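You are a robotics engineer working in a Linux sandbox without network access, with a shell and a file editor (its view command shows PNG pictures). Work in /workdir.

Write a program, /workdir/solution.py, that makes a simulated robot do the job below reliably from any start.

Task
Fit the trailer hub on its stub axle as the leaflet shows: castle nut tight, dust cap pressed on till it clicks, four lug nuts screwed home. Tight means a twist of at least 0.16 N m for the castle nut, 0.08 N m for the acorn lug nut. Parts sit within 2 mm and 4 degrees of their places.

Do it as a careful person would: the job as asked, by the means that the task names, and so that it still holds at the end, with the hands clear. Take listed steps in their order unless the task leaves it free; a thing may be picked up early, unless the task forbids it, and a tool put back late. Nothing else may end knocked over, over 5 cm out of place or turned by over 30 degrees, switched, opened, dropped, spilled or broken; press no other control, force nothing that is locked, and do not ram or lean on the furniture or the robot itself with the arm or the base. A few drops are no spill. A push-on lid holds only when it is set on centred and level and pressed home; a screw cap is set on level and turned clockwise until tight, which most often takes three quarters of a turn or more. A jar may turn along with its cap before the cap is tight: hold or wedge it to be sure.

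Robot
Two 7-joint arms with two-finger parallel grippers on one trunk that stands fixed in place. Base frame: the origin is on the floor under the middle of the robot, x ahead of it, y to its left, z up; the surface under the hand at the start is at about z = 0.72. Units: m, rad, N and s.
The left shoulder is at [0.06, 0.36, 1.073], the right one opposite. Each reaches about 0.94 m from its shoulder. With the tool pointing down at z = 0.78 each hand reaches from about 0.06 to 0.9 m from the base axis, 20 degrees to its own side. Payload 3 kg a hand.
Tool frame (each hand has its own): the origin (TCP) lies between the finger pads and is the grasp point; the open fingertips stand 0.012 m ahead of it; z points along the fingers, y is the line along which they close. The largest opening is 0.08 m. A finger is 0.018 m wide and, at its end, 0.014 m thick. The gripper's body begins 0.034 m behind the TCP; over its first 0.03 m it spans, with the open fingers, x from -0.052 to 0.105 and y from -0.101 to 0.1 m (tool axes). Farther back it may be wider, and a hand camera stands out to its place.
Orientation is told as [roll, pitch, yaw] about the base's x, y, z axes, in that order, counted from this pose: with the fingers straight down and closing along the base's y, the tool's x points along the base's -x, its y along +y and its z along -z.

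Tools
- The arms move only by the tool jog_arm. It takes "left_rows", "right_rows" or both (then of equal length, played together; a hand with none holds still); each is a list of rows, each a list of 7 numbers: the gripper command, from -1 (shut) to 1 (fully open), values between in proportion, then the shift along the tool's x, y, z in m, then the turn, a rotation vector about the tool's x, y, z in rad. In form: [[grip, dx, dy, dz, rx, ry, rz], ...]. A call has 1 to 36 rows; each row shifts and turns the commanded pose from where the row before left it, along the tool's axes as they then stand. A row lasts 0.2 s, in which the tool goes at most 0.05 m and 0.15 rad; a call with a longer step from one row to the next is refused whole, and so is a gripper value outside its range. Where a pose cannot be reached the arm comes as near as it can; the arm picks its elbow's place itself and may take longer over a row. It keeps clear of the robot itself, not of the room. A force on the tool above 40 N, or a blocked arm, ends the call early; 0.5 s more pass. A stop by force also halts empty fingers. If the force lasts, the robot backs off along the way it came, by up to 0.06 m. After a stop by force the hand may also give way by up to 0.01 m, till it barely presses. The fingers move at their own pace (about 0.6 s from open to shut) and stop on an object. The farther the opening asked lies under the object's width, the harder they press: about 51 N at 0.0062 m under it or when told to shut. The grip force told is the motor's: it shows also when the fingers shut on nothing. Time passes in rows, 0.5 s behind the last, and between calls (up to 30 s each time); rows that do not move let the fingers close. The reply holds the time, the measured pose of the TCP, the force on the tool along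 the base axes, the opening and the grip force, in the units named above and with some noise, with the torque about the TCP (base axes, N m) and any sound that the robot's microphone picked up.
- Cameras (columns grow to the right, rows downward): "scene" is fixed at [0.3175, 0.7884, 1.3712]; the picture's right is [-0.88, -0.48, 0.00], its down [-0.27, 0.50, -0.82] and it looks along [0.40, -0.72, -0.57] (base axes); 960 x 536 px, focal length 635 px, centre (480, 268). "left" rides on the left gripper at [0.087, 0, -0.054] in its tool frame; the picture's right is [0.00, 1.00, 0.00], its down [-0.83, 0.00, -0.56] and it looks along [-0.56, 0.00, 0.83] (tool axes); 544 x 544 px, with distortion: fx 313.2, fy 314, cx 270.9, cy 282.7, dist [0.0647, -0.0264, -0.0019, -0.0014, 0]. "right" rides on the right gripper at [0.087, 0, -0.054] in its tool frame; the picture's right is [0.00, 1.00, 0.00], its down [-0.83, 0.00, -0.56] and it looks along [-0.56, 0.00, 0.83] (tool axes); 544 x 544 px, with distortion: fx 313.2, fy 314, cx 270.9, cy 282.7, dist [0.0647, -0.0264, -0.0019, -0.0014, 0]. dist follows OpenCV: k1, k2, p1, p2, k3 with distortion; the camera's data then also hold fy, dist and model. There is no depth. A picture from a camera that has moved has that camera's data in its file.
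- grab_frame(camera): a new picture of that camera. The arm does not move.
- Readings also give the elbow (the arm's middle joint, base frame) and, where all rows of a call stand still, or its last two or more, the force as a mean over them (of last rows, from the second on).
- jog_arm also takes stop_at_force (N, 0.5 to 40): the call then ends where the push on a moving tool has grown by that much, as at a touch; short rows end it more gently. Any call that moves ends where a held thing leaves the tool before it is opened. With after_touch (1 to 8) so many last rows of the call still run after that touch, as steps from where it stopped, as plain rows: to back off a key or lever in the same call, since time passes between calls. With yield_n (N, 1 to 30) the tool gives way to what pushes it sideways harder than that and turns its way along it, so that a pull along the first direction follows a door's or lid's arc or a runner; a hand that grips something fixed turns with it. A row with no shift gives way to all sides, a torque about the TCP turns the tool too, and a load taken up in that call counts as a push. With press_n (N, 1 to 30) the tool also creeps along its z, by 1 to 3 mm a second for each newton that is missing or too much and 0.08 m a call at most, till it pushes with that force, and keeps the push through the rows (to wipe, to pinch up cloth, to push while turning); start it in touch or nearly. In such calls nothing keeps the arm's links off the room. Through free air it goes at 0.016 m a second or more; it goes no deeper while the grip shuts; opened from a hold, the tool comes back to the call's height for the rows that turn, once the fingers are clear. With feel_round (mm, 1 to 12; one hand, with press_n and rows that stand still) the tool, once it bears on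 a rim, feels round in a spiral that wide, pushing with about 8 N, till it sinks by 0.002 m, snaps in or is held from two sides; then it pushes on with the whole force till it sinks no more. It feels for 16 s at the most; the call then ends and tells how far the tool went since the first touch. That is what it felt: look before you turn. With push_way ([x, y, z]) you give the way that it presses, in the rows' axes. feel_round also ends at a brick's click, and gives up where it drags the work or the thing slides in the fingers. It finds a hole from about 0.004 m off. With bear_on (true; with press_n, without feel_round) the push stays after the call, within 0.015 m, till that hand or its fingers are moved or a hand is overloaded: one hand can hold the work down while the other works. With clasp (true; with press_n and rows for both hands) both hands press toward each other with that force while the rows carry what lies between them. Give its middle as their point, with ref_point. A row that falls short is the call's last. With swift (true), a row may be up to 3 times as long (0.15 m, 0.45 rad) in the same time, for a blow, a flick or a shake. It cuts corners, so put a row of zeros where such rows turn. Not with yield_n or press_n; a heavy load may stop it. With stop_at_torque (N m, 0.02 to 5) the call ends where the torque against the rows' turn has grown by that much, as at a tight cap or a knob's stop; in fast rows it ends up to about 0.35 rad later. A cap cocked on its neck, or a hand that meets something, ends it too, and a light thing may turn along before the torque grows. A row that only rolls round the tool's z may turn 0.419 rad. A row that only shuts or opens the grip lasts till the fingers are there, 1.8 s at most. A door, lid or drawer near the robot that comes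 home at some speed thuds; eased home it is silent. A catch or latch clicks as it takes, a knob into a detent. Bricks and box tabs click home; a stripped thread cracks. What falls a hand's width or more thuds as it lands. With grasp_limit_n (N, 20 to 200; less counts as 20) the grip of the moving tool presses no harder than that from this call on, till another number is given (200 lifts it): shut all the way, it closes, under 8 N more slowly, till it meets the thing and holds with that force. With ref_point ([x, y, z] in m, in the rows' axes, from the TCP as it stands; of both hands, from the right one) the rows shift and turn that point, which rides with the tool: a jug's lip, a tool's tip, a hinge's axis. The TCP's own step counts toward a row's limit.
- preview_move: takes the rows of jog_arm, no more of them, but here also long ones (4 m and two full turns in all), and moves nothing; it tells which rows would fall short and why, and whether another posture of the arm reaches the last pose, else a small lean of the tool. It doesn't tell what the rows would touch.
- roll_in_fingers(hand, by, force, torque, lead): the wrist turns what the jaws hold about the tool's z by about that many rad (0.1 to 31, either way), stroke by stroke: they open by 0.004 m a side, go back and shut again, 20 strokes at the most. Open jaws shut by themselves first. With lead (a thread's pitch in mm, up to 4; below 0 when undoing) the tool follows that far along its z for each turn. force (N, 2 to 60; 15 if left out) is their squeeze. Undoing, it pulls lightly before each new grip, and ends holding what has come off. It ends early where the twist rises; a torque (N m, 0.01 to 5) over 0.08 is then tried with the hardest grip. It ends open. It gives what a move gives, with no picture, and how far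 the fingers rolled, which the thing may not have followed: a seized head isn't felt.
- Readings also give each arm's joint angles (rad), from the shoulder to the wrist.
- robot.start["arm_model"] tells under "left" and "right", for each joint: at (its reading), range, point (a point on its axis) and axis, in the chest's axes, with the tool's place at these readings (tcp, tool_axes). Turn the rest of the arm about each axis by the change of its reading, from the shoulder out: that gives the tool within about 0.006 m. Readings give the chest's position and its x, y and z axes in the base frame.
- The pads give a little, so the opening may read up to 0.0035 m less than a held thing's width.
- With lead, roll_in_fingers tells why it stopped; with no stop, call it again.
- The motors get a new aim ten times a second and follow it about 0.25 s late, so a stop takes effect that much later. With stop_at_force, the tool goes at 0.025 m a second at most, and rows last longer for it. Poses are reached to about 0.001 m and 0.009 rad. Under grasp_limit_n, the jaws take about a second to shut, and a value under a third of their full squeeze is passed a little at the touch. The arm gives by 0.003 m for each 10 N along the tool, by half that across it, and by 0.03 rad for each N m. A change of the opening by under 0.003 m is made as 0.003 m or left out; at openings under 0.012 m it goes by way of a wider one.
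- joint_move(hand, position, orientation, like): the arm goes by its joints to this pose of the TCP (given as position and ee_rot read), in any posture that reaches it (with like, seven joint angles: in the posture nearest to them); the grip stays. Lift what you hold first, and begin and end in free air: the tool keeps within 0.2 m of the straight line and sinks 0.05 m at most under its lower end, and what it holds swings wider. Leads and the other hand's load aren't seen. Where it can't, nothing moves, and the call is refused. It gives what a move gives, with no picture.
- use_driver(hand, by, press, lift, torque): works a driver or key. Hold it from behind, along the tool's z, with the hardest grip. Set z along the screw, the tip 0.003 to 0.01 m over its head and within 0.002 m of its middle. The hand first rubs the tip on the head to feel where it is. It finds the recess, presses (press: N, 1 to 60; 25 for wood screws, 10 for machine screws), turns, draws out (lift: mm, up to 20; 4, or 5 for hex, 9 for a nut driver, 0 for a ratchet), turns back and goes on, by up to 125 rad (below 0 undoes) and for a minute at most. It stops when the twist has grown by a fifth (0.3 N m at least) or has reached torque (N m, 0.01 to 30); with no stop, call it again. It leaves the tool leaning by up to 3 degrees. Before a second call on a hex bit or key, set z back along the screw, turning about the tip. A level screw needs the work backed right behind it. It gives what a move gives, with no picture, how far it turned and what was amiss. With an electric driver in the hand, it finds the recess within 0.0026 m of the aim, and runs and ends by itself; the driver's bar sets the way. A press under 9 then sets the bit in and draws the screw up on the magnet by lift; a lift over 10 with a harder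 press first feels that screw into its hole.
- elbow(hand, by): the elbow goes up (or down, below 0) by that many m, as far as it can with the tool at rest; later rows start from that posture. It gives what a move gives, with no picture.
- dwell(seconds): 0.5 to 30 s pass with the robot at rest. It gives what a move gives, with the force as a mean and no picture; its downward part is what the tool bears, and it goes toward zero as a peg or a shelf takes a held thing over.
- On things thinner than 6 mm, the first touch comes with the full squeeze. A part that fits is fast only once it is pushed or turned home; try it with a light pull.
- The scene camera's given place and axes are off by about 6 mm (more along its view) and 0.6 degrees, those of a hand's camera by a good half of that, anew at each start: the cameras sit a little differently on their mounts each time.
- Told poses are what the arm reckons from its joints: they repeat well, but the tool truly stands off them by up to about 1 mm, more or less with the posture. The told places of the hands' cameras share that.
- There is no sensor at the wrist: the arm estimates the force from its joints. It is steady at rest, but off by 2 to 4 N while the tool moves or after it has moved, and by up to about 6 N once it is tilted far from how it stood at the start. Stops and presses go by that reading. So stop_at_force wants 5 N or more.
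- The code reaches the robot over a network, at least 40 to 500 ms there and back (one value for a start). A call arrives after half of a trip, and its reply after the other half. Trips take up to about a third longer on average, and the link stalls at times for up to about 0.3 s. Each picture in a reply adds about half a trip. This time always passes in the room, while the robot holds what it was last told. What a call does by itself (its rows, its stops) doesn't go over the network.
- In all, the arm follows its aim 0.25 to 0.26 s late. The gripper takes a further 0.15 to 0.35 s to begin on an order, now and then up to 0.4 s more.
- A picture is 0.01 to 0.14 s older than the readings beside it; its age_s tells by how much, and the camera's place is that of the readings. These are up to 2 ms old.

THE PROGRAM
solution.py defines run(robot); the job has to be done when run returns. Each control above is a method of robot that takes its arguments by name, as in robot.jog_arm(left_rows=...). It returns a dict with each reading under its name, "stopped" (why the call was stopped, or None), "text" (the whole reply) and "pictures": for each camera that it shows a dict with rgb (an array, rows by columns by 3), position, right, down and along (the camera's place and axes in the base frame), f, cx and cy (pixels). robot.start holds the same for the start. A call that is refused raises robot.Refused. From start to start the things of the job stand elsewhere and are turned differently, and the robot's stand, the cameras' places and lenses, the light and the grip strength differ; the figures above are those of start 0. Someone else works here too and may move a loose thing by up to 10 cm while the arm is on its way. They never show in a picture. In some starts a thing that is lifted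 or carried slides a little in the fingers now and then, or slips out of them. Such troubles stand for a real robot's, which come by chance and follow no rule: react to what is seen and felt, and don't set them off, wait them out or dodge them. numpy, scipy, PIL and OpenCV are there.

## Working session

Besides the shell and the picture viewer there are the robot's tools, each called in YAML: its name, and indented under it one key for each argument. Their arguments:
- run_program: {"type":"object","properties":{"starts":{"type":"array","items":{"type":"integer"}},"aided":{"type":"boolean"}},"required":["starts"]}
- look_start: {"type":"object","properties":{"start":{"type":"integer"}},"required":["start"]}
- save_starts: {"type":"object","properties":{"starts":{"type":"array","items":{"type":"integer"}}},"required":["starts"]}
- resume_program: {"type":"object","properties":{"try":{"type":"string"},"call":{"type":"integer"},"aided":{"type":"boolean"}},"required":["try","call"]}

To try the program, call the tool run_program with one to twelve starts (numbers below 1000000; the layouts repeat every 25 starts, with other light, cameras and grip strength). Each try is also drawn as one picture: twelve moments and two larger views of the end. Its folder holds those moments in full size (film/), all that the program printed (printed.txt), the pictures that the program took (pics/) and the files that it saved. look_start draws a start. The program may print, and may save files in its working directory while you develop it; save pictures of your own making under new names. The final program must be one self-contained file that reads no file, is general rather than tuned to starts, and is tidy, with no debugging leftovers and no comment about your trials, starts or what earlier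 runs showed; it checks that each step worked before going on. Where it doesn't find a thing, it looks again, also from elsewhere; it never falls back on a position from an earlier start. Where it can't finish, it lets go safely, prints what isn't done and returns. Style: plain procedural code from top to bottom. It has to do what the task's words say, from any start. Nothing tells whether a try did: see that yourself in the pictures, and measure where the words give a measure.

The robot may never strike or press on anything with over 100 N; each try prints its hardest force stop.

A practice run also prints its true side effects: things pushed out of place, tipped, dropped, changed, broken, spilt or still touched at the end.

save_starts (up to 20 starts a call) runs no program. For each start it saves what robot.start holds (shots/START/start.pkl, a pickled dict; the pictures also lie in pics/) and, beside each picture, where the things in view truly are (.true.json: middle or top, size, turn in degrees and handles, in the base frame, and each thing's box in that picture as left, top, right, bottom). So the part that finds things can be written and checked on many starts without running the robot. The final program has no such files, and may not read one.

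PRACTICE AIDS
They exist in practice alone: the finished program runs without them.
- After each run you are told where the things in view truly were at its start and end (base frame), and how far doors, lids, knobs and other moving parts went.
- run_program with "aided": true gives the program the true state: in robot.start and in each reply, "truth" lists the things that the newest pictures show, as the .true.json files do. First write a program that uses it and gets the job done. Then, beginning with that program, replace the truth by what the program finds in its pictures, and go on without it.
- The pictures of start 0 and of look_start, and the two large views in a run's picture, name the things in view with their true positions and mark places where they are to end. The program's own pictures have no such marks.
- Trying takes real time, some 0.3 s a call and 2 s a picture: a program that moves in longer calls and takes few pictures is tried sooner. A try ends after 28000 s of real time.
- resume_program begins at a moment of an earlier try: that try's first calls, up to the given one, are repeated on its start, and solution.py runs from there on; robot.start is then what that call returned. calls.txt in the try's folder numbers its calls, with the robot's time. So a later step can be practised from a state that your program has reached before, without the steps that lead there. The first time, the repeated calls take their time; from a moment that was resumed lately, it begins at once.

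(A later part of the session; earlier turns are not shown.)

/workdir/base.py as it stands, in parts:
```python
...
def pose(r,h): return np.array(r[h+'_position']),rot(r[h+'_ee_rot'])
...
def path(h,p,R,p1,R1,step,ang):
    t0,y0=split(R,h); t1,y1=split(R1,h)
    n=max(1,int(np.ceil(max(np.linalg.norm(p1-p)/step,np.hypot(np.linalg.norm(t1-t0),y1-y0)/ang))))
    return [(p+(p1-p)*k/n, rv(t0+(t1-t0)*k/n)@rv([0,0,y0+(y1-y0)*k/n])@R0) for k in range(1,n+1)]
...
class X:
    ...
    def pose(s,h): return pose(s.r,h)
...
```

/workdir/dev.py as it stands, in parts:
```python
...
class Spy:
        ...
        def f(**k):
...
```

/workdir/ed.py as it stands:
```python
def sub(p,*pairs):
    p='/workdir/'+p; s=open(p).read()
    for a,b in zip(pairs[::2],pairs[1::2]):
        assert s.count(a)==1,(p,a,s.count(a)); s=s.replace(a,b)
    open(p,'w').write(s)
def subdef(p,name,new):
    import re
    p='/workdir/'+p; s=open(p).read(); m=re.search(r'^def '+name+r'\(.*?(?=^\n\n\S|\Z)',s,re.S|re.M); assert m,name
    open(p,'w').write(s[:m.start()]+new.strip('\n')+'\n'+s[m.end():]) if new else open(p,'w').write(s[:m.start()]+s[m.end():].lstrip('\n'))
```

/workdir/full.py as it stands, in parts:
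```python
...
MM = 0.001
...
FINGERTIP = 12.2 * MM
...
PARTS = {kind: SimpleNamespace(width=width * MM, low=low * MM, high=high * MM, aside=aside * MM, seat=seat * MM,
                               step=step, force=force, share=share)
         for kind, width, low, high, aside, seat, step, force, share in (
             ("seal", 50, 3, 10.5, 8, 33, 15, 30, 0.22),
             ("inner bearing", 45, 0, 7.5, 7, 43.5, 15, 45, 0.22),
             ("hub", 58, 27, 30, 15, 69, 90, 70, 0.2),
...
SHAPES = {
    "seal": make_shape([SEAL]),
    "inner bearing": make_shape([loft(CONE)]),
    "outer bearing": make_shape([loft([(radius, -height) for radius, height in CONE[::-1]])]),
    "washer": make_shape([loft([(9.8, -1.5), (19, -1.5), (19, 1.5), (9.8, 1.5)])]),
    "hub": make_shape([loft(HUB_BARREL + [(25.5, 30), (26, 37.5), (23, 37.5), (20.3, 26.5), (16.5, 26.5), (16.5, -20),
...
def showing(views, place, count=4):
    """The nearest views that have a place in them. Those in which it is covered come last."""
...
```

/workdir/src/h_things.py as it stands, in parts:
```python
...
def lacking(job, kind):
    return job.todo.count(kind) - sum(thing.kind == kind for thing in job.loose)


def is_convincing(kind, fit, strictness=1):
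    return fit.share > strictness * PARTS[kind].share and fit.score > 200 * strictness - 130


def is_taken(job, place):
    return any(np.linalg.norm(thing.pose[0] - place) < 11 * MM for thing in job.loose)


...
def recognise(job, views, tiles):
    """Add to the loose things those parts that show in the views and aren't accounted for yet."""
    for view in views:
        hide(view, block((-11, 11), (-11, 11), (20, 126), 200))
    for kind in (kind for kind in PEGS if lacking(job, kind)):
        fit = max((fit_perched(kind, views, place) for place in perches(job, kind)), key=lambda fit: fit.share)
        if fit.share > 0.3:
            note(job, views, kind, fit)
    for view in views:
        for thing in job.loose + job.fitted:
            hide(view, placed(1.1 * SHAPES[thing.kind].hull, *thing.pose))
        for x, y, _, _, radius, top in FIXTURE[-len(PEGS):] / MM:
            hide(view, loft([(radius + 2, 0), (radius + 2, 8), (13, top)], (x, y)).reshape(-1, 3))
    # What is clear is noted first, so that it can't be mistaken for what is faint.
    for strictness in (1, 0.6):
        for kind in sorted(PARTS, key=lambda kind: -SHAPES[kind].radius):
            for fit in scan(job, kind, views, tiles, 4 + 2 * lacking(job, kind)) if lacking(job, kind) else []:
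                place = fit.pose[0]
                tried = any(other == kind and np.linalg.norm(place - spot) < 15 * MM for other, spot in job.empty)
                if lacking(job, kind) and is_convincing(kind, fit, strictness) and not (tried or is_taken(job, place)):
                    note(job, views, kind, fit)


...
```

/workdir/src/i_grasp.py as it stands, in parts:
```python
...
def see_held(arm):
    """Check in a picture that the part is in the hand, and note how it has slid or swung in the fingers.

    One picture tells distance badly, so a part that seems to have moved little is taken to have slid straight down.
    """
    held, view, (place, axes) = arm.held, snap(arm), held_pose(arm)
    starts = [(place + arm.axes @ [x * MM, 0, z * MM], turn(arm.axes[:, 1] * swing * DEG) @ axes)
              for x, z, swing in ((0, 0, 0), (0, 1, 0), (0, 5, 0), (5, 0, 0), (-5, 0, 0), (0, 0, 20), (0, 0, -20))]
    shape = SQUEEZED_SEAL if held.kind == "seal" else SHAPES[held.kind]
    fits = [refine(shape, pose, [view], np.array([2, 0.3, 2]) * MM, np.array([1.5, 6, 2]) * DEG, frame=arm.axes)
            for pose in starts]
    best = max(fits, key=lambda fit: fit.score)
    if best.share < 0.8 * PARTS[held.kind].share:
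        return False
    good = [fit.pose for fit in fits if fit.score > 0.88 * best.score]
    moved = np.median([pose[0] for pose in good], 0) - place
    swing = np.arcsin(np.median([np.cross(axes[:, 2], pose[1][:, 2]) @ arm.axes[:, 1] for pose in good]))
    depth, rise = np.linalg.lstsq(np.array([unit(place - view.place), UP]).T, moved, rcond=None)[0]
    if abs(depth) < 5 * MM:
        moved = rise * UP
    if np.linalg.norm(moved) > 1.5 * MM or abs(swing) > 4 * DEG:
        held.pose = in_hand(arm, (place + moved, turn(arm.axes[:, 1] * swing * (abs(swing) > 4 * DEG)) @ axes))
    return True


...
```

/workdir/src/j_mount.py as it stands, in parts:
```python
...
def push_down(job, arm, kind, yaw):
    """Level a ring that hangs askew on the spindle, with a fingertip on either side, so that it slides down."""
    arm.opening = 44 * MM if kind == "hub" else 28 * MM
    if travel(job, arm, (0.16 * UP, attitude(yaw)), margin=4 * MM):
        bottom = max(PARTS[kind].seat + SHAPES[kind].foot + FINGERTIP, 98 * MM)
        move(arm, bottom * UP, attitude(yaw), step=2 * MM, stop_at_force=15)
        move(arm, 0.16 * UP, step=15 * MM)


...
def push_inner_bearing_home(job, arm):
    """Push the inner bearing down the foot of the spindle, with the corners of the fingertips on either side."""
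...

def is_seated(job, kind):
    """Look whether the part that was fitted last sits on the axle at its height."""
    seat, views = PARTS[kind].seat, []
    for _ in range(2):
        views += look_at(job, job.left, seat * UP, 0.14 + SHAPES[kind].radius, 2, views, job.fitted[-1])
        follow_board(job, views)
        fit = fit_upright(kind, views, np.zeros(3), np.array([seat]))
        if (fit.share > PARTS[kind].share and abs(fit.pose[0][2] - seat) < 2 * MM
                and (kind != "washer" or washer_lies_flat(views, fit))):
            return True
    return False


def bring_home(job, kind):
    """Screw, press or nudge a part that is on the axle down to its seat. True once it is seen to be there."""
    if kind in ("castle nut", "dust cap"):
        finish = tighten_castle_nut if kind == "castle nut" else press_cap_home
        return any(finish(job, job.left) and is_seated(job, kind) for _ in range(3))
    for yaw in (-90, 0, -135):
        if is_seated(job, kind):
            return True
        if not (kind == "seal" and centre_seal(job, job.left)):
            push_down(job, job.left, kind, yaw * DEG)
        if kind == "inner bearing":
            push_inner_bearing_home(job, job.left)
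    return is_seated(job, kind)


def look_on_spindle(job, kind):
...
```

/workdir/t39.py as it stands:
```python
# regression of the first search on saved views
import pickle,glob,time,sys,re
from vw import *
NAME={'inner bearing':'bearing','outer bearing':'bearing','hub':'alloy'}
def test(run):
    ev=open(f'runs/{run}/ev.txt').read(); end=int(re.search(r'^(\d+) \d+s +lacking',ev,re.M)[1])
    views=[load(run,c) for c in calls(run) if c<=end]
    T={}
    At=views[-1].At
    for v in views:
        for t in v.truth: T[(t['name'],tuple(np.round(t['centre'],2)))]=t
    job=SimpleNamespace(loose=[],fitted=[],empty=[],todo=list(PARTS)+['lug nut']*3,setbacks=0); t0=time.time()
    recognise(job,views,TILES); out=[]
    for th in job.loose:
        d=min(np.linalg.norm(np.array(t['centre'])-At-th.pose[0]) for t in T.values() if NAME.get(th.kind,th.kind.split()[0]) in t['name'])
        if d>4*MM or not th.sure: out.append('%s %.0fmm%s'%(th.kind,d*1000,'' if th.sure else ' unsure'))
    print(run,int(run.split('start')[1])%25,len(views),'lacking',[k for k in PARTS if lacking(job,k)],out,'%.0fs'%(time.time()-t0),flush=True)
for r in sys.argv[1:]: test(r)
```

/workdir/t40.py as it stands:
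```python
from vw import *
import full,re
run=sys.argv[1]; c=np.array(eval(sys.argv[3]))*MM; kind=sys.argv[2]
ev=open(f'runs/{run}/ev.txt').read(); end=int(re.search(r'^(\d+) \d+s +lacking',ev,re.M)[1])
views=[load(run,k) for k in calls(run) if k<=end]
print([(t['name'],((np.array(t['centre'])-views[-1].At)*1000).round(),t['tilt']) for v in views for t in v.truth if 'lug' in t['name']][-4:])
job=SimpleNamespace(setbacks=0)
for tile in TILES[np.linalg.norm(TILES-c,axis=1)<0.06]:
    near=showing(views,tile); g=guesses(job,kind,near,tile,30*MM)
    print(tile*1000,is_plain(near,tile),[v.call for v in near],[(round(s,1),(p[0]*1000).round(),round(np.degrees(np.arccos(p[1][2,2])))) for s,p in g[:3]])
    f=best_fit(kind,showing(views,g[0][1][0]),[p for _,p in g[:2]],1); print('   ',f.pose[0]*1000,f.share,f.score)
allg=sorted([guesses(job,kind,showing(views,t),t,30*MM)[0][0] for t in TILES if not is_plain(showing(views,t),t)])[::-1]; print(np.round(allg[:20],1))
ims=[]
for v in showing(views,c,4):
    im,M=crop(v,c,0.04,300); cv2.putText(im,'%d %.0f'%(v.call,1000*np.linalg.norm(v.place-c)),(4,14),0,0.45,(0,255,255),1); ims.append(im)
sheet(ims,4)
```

View /workdir/v/a.png

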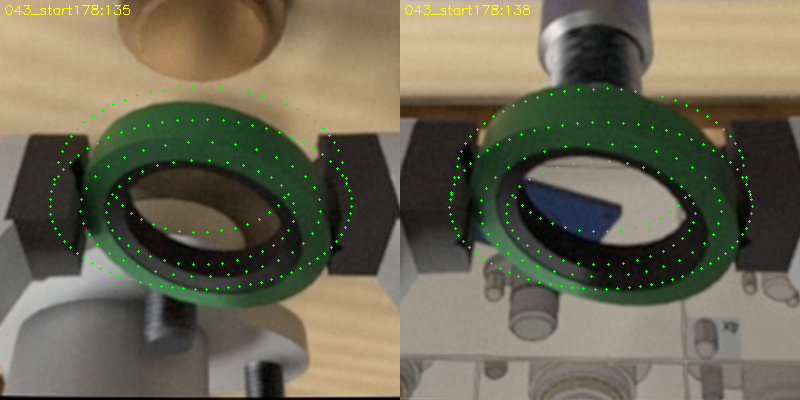

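```bash
cd /workdir; cat > /tmp/p.py <<'E'
import sys; sys.path.insert(0,'/workdir')
from ed import *
sub('src/i_grasp.py','''    if abs(depth) < 5 * MM:
''','''    if abs(depth) < 5 * MM or held.kind == "seal":
''','''    One picture tells distance badly, so a part that seems to have moved little is taken to have slid straight down.
''','''    One picture tells distance badly. So the soft seal, and any part that seems to have moved little, is taken to
    have slid straight down.
''')
sub('src/j_mount.py','''PARTS[kind].seat + SHAPES[kind].foot + FINGERTIP, 98 * MM)''','''PARTS[kind].seat + SHAPES[kind].foot + FINGERTIP - 6 * MM, 98 * MM)''',
'''def is_seated(job, kind):''','''def is_seated(job, kind, tolerance=2 * MM):''','''abs(fit.pose[0][2] - seat) < 2 * MM''','''abs(fit.pose[0][2] - seat) < tolerance''',
'''            push_inner_bearing_home(job, job.left)
    return is_seated(job, kind)
''','''            push_inner_bearing_home(job, job.left)
    # The outer bearing may stay a little cocked in its cup, and the washer with it, till the castle nut draws them in.
    return is_seated(job, kind, (4 if kind in ("outer bearing", "washer") else 2) * MM)
''')
subdef('src/h_things.py','is_convincing','''
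def is_convincing(kind, fit):
    return fit.share > PARTS[kind].share and fit.score > 70
''')
sub('src/h_things.py','''    for strictness in (1, 0.6):
''','''    for faint in (False, True):
''','''                if lacking(job, kind) and is_convincing(kind, fit, strictness) and not (tried or is_taken(job, place)):
''','''                good = fit.share > 0.6 * PARTS[kind].share if faint else is_convincing(kind, fit)
                if good and lacking(job, kind) and not (tried or is_taken(job, place)):
''')
E
python /tmp/p.py; cat reg_out.txt; sleep 570
```

```text
(no output)
```

```bash
cd /workdir; sleep 575; cat reg_out.txt | wc -l
```

```text
25
```

```bash
cd /workdir; while pgrep -f t39.py >/dev/null && [ $SECONDS -lt 570 ]; do sleep 5; done; cat reg_out.txt | sed 's/lacking \[\] \[\]/ok/'
```

```text
025_start127 2 28 lacking [] ['washer 88mm', 'castle nut 232mm unsure', 'lug nut 1mm unsure'] 65s
024_start102 2 26 lacking [] ['lug nut 11mm unsure'] 61s
043_start178 3 28 lacking [] ['lug nut 1mm unsure'] 55s
030_start153 3 28 lacking [] ['lug nut 1mm unsure'] 58s
018_start3 3 26 lacking [] ['lug nut 1mm unsure'] 55s
030_start154 4 28 ok 42s
025_start130 5 28 lacking [] ['castle nut 3mm unsure'] 47s
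018_start5 5 26 lacking [] ['castle nut 3mm unsure', 'lug nut 470mm unsure'] 54s
029_start131 6 28 ok 42s
024_start106 6 26 ok 39s
043_start182 7 28 ok 39s
030_start157 7 28 ok 38s
018_start7 7 26 ok 54s
025_start133 8 28 ok 46s
043_start184 9 28 ok 39s
030_start159 9 28 ok 42s
018_start9 9 26 ok 40s
030_start160 10 28 ok 43s
043_start186 11 28 ok 47s
030_start161 11 28 ok 48s
018_start11 11 26 ok 43s
036_start162 12 28 ok 44s
025_start137 12 28 ok 44s
024_start112 12 26 ok 36s
029_start138 13 28 ok 41s
```

```bash
cd /workdir; which pgrep; ps aux | grep t39 | head -2 | cut -c1-100; tail -n +26 reg_out.txt | sed 's/lacking \[\] \[\]/ok/'; for r in 025_start127 024_start102 025_start130; do grep -m14 'found\|lacking' runs/$r/ev.txt | sed 's/  */ /g' | cut -c1-120; echo; done
```

```text
/sbin/pgrep
agent     2020  0.0  0.0   4320  2632 ?        S    03:26   0:00 grep t39
92 123s found seal(-105.2,165.1,11.0) tilt0 dir117 TRUE d(0.2,-0.1,0.0) y-90 t0
92 123s found inner bearing(-104.8,245.2,15.0) tilt0 dir-143 TRUE d(-0.2,-0.2,0.0) y-90 t0
92 123s found outer bearing(-104.9,-165.2,15.0) tilt0 dir162 TRUE d(-0.1,0.2,0.0) y-90 t180
92 123s found washer(-105.1,-244.9,9.5) tilt0 dir178 TRUE d(0.1,-0.1,-0.5) y-90 t0
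92 123s found hub(87.8,194.7,38.0) tilt0 dir47 TRUE d(0.2,0.3,-0.0) y-12 t0
92 123s found dust cap(-26.8,-311.1,17.5) tilt0 dir178 TRUE d(-0.2,0.1,0.5) y178 t0
92 123s found lug nut(-8.0,-380.1,-1.5) tilt90 dir156 TRUE d(1.0,0.1,0.5) y-116 t90
92 123s found lug nut(-110.0,36.2,10.5) tilt90 dir-176 TRUE d(0.0,-0.2,-0.5) y-85 t90
92 123s found lug nut(-191.5,103.6,0.7) tilt114 dir103 TRUE d(0.5,0.4,0.3) y-130 t115
92 123s found lug nut(-150.3,-299.5,10.5) tilt90 dir-158 TRUE d(0.3,0.5,-0.5) y-71 t90
92 123s lacking ['castle nut'] 28 views
144 219s found castle nut(-186.9,-140.9,4.4) tilt38 dir-178 TRUE d(0.9,-0.1,0.6) y-167 t39
144 219s lacking [] 16 views
435 691s found dust cap(-119.9,-27.1,17.5) tilt0 dir178 TRUE d(-0.1,0.1,0.5) y-111 t0

86 109s found seal(-105.1,165.2,11.0) tilt0 dir119 TRUE d(0.1,-0.2,0.0) y-90 t0
86 109s found inner bearing(-105.0,245.4,15.0) tilt0 dir-139 TRUE d(0.0,-0.4,0.0) y-90 t0
86 109s found outer bearing(-105.1,-164.7,15.0) tilt0 dir16 TRUE d(0.1,-0.3,0.0) y-90 t180
86 109s found washer(-105.2,-245.0,9.5) tilt0 dir134 TRUE d(0.2,-0.0,-0.5) y-90 t0
86 109s found hub(87.6,195.3,38.0) tilt0 dir13 TRUE d(0.4,-0.3,-0.0) y-12 t0
86 109s found dust cap(-27.1,-310.9,17.5) tilt0 dir163 TRUE d(0.1,-0.1,0.5) y178 t0
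86 109s found lug nut(-110.0,36.1,10.5) tilt90 dir-175 TRUE d(-0.0,-0.1,-0.5) y-85 t90
86 109s found lug nut(-7.7,-380.4,-1.5) tilt90 dir153 TRUE d(0.7,0.4,0.5) y-116 t90
86 109s found lug nut(-150.6,-299.6,10.5) tilt90 dir-160 TRUE d(0.6,0.6,-0.5) y-71 t90
86 109s found lug nut(-183.5,-143.7,6.2) tilt109 dir-123 TRUE d(33.5,-155.3,3.8) y-71 t90
86 109s lacking ['castle nut'] 26 views
141 191s found castle nut(-186.5,-140.6,5.0) tilt38 dir-178 TRUE d(0.5,-0.4,-0.0) y-167 t39
141 191s found lug nut(-56.8,-69.5,20.3) tilt86 dir0 TRUE d(-53.2,105.5,-10.3) y-85 t90
141 191s lacking [] 14 views

92 115s found seal(-105.1,164.9,11.0) tilt0 dir148 TRUE d(0.1,0.1,0.0) y-90 t0
92 115s found inner bearing(-105.2,245.0,15.0) tilt0 dir177 TRUE d(0.2,0.0,0.0) y-90 t0
92 115s found outer bearing(-104.9,-164.9,15.0) tilt0 dir170 TRUE d(-0.1,-0.1,0.0) y-90 t180
92 115s found washer(-104.8,-244.9,9.5) tilt0 dir177 TRUE d(-0.2,-0.1,-0.5) y-90 t0
92 115s found hub(22.0,189.0,38.0) tilt0 dir-156 TRUE d(0.0,0.0,-0.0) y-48 t0
92 115s found dust cap(-164.1,-62.9,17.5) tilt0 dir58 TRUE d(0.1,-0.1,0.5) y30 t0
92 115s found lug nut(-79.9,-341.6,10.5) tilt90 dir56 TRUE d(-0.1,0.6,-0.5) y146 t90
92 115s found lug nut(-49.7,-285.8,10.5) tilt90 dir-89 TRUE d(-0.3,-0.2,-0.5) y1 t90
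92 115s found lug nut(-161.2,-291.1,10.5) tilt90 dir108 TRUE d(0.2,1.1,-0.5) y-161 t90
92 115s found lug nut(105.2,-156.4,10.5) tilt90 dir138 TRUE d(-0.2,0.4,-0.5) y-131 t90
92 115s lacking ['castle nut'] 28 views
144 210s found castle nut(130.4,-262.7,3.6) tilt180 dir47 TRUE d(-0.4,-0.3,3.4) y89 t0
144 210s lacking [] 16 views
```

```bash
cd /workdir; export OMP_NUM_THREADS=1 OPENBLAS_NUM_THREADS=1; cat src/*.py > full.py; cat > t42.py <<'E'
import sys; runs=sys.argv[1:]; sys.argv=sys.argv[:1]
import full, numpy as np
_fp=full.fit_perched
def fp(kind,views,place):
    r=_fp(kind,views,place); print('   perch',kind,'%.2f %.0f'%(r.share,r.score),r.pose[0]*1000,round(np.degrees(np.arccos(r.pose[1][2,2]))),[v.call for v in full.showing(views,place)]); return r
full.fit_perched=fp
_scan=full.scan
def scan(job,kind,views,tiles,count):
    r=_scan(job,kind,views,tiles,count)
    print('  scan',kind,' | '.join('%s t%d %.2f %.0f'%((f.pose[0]*1000).round(),round(np.degrees(np.arccos(f.pose[1][2,2]))),f.share,f.score) for f in r[:6]))
    return r
full.scan=scan
from t39 import *
for r in runs: test(r)
E
python t42.py 025_start127
```

```text
   perch seal 0.42 891 [-105.22  165.21   11.24] 0 [71, 74, 28, 5]
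   perch inner bearing 0.34 669 [-104.87  245.2    15.52] 0 [71, 74, 77, 80]
   perch outer bearing 0.35 649 [-104.87 -165.06   15.74] 1 [68, 65, 40, 5]
   perch washer 0.29 204 [-105.09 -244.85   10.11] 1 [45, 48, 68, 65]
  scan hub [ 88. 195.  39.] t0 0.33 1870 | [ 180. -126.   33.] t17 0.04 -224 | [160. 180.  56.] t36 0.04 -229 | [ 176. -113.   49.] t36 0.03 -246 | [124. -71.  61.] t39 0.04 -390 | [ 82. 251.  41.] t5 0.03 -533
  scan dust cap [ -27. -311.   19.] t0 0.39 899 | [ 46. 184.  22.] t10 0.14 66 | [-114. -167.   18.] t26 0.09 -23 | [ 2.  3. 27.] t2 0.07 -76 | [-110.  244.   17.] t15 0.05 -118 | [-49.  62.  25.] t18 0.04 -219
  scan washer [-115. -158.    0.] t6 0.27 100 | [-114.  253.    1.] t8 0.34 84 | [-109. -244.    3.] t13 0.35 73 | [-111.   39.    3.] t22 0.07 -51 | [-50.  71.   9.] t26 0.07 -57 | [-59. -68.   9.] t15 0.07 -68
  scan castle nut [-1. -2. 20.] t4 0.14 42 | [-154. -299.    5.] t168 0.09 -15 | [  -4. -381.   -5.] t175 0.07 -50 | [-113.   38.    8.] t172 0.08 -53 | [-61.  78.  17.] t153 0.05 -115 | [-62. -75.  16.] t164 0.04 -141
  scan lug nut [  -8. -380.    1.] t85 0.24 177 | [-110.   36.   11.] t88 0.19 148 | [-192.  104.    1.] t114 0.19 113 | [-150. -300.   11.] t85 0.15 57 | [-183. -142.    7.] t105 0.13 48 | [-114. -247.    9.] t84 0.14 14
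  scan castle nut [-1. -2. 20.] t5 0.15 47 | [-103. -246.    7.] t167 0.22 33 | [-115.   40.    5.] t169 0.08 -11 | [-154. -299.    6.] t168 0.09 -19 | [-63.  77.  16.] t153 0.05 -120 | [-62. -75.  16.] t164 0.04 -138
  scan lug nut [-150. -299.   11.] t85 0.15 60 | [-183. -142.    7.] t104 0.13 49 | [137. 354.  18.] t81 0.11 6 | [-178.  358.    8.] t79 0.06 -39 | [-60. -77.  14.] t60 0.06 -78 | [-59.  77.  12.] t64 0.05 -86
025_start127 2 28 lacking [] ['washer 88mm', 'castle nut 232mm unsure', 'lug nut 1mm unsure'] 62s
```

```bash
cd /workdir; export OMP_NUM_THREADS=1 OPENBLAS_NUM_THREADS=1; python t40.py 025_start127 'castle nut' '(-186,-141,5)' | cut -c1-250 | sed 's/np.float64//g; s/array//g' | tail -n +2; cp v/a.png v/b.png; python t40.py 025_start130 'castle nut' '(130,-263,7)' | cut -c1-250 | sed 's/np.float64//g; s/array//g'| tail -n +2; python -c "
import cv2,numpy as np; cv2.imwrite('v/a.png',np.vstack([cv2.imread('v/b.png'),cv2.imread('v/a.png')]))"
```

```text
[-210. -150.    0.] False [65, 68, 48, 31] [((3.2), ([-186., -144.,    3.]), 144), ((3.1), ([-186., -144.,    4.]), 36), ((2.7), ([-186., -138.,    4.]), 36)]
    [-186.65 -140.75    4.32] 0.1293653909770556 41.572534179687494
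[-210.  -90.    0.] False [65, 68, 40, 74] [((1.3), ([-189., -120.,    4.]), 162), ((1.1), ([-189., -120.,    2.]), 18), ((1.0), ([-189., -120.,    2.]), 144)]
    [-190.39 -121.43    6.64] 0.02617947243710882 -94.5651478767395
[-150. -150.    0.] False [65, 68, 5, 25] [((2.6), ([-180., -135.,    4.]), 36), ((2.4), ([-177., -132.,    9.]), 144), ((1.8), ([-180., -135.,    6.]), 18)]
    [-182.94 -136.02    4.78] 0.0921419267311909 -10.724879837036127
[9.3 8.  6.4 5.9 5.6 5.4 5.1 4.9 4.4 4.3 4.3 4.1 3.7 3.3 3.2 3.2 3.1 3.1 2.8 2.7]
[  90. -270.    0.] False [54, 59, 51, 62] [((1.0), ([ 117., -261.,    7.]), 0), ((0.8), ([ 120., -264.,    8.]), 180), ((0.7), ([ 120., -264.,    8.]), 0)]
    [ 120.45 -264.72    8.5 ] 0.056491091383903645 -50.015136909484866
[ 150. -270.    0.] False [54, 59, 51, 62] [((4.7), ([ 129., -264.,    8.]), 180), ((3.9), ([ 129., -264.,    8.]), 180), ((3.1), ([ 129., -264.,    8.]), 0)]
    [ 130.06 -262.88    4.2 ] 0.15865142899198673 73.6776081085205
[ 150. -210.    0.] False [59, 54, 62, 51] [((0.5), ([ 171., -198.,   14.]), 144), ((0.5), ([ 171., -198.,   19.]), 162), ((0.4), ([ 165., -210.,   14.]), 36)]
    [ 172.07 -197.61   15.22] 0.02559463185837707 -80.62452430725098
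[11.3 10.7  9.2  8.2  6.2  5.7  5.5  5.   5.   4.8  4.7  4.4  4.2  4.1  4.1  4.   4.   3.8  3.7  3.2]
```

View /workdir/v/a.png

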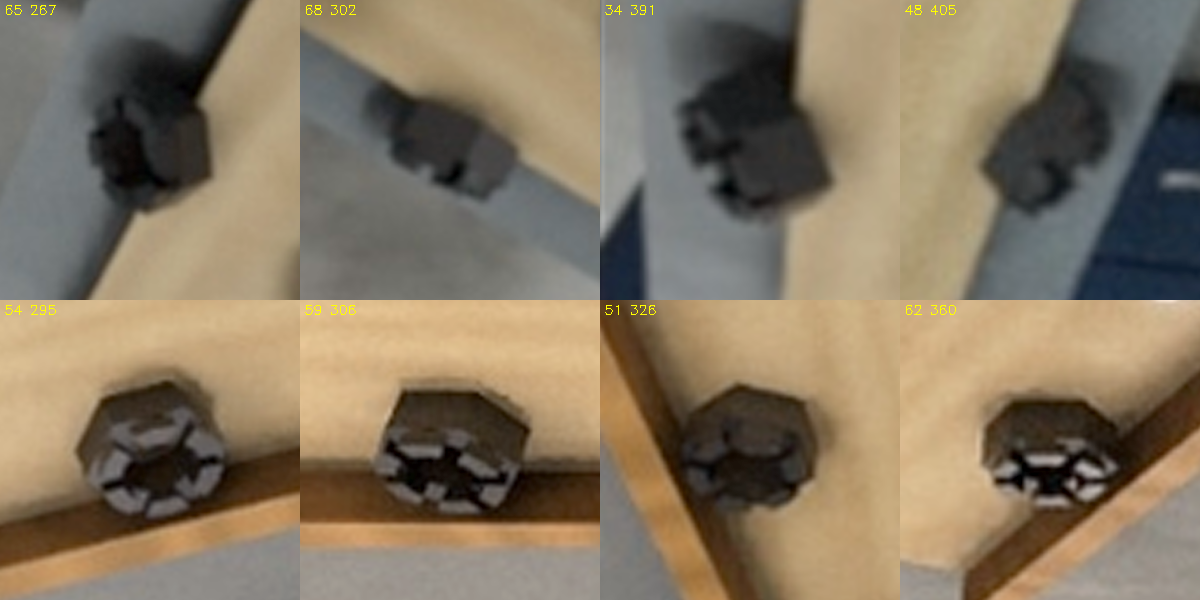

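```bash
cd /workdir && ls && ls src exp && wc -l src/*.py && tail -n +20 reg_out.txt | cut -c1-220; ps aux | grep python | head
```

```text
__pycache__
base.py
corr30.pkl
dev.py
ds.py
ed.py
exp
full.py
full_old.py
geo.py
lay.py
lg.sh
mk.sh
mont.py
near.py
odd.py
pics
recal.pkl
reg.txt
reg_out.txt
runs
sheet.py
shots
sight.pkl
solution.py
src
src_bak_025
src_bak_1650
start0
t1.py
t10.py
t11.py
t12.py
t13.py
t14.py
t15.py
t16.py
t17.py
t18.py
t19.py
t2.py
t20.py
t21.py
t22.py
t23.py
t24.py
t25.py
t26.py
t27.py
t28.py
t29.py
t3.py
t30.py
t31.py
t32.py
t33.py
t34.py
t35.py
t36.py
t37.py
t38.py
t39.py
t4.py
t40.py
t41.py
t42.py
t5.py
t6.py
t7.py
t8.py
t9.py
t_a.txt
tune.py
v
vw.py
exp:
cur.py
drop.py
drop_only.py
e1.py
e2.py
e3.py
e30.py
e31.py
e4.py
e40.py
e41.py
e42.py
e43.py
e44.py
flip.py
lab.py
main.py
seal.py
seal2.py
upto_hub.py

src:
a_head.py
b_motion.py
c_plan.py
d_camera.py
e_shapes.py
f_fit.py
g_find.py
h_things.py
i_grasp.py
j_mount.py
k_lugs.py
l_run.py
   66 src/a_head.py
  136 src/b_motion.py
  157 src/c_plan.py
  162 src/d_camera.py
   83 src/e_shapes.py
  102 src/f_fit.py
  144 src/g_find.py
  133 src/h_things.py
  376 src/i_grasp.py
  242 src/j_mount.py
  153 src/k_lugs.py
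   65 src/l_run.py
 1819 total
030_start161 11 28 lacking [] [] 48s
018_start11 11 26 lacking [] [] 43s
036_start162 12 28 lacking [] [] 44s
025_start137 12 28 lacking [] [] 44s
024_start112 12 26 lacking [] [] 36s
029_start138 13 28 lacking [] [] 41s
018_start13 13 26 lacking [] ['lug nut 1mm unsure'] 49s
036_start164 14 28 lacking [] [] 43s
043_start190 15 28 lacking [] [] 44s
036_start165 15 28 lacking [] [] 42s
036_start166 16 28 lacking [] [] 44s
agent     2102  0.0  0.0   4320  2644 ?        S    03:30   0:00 grep python
```

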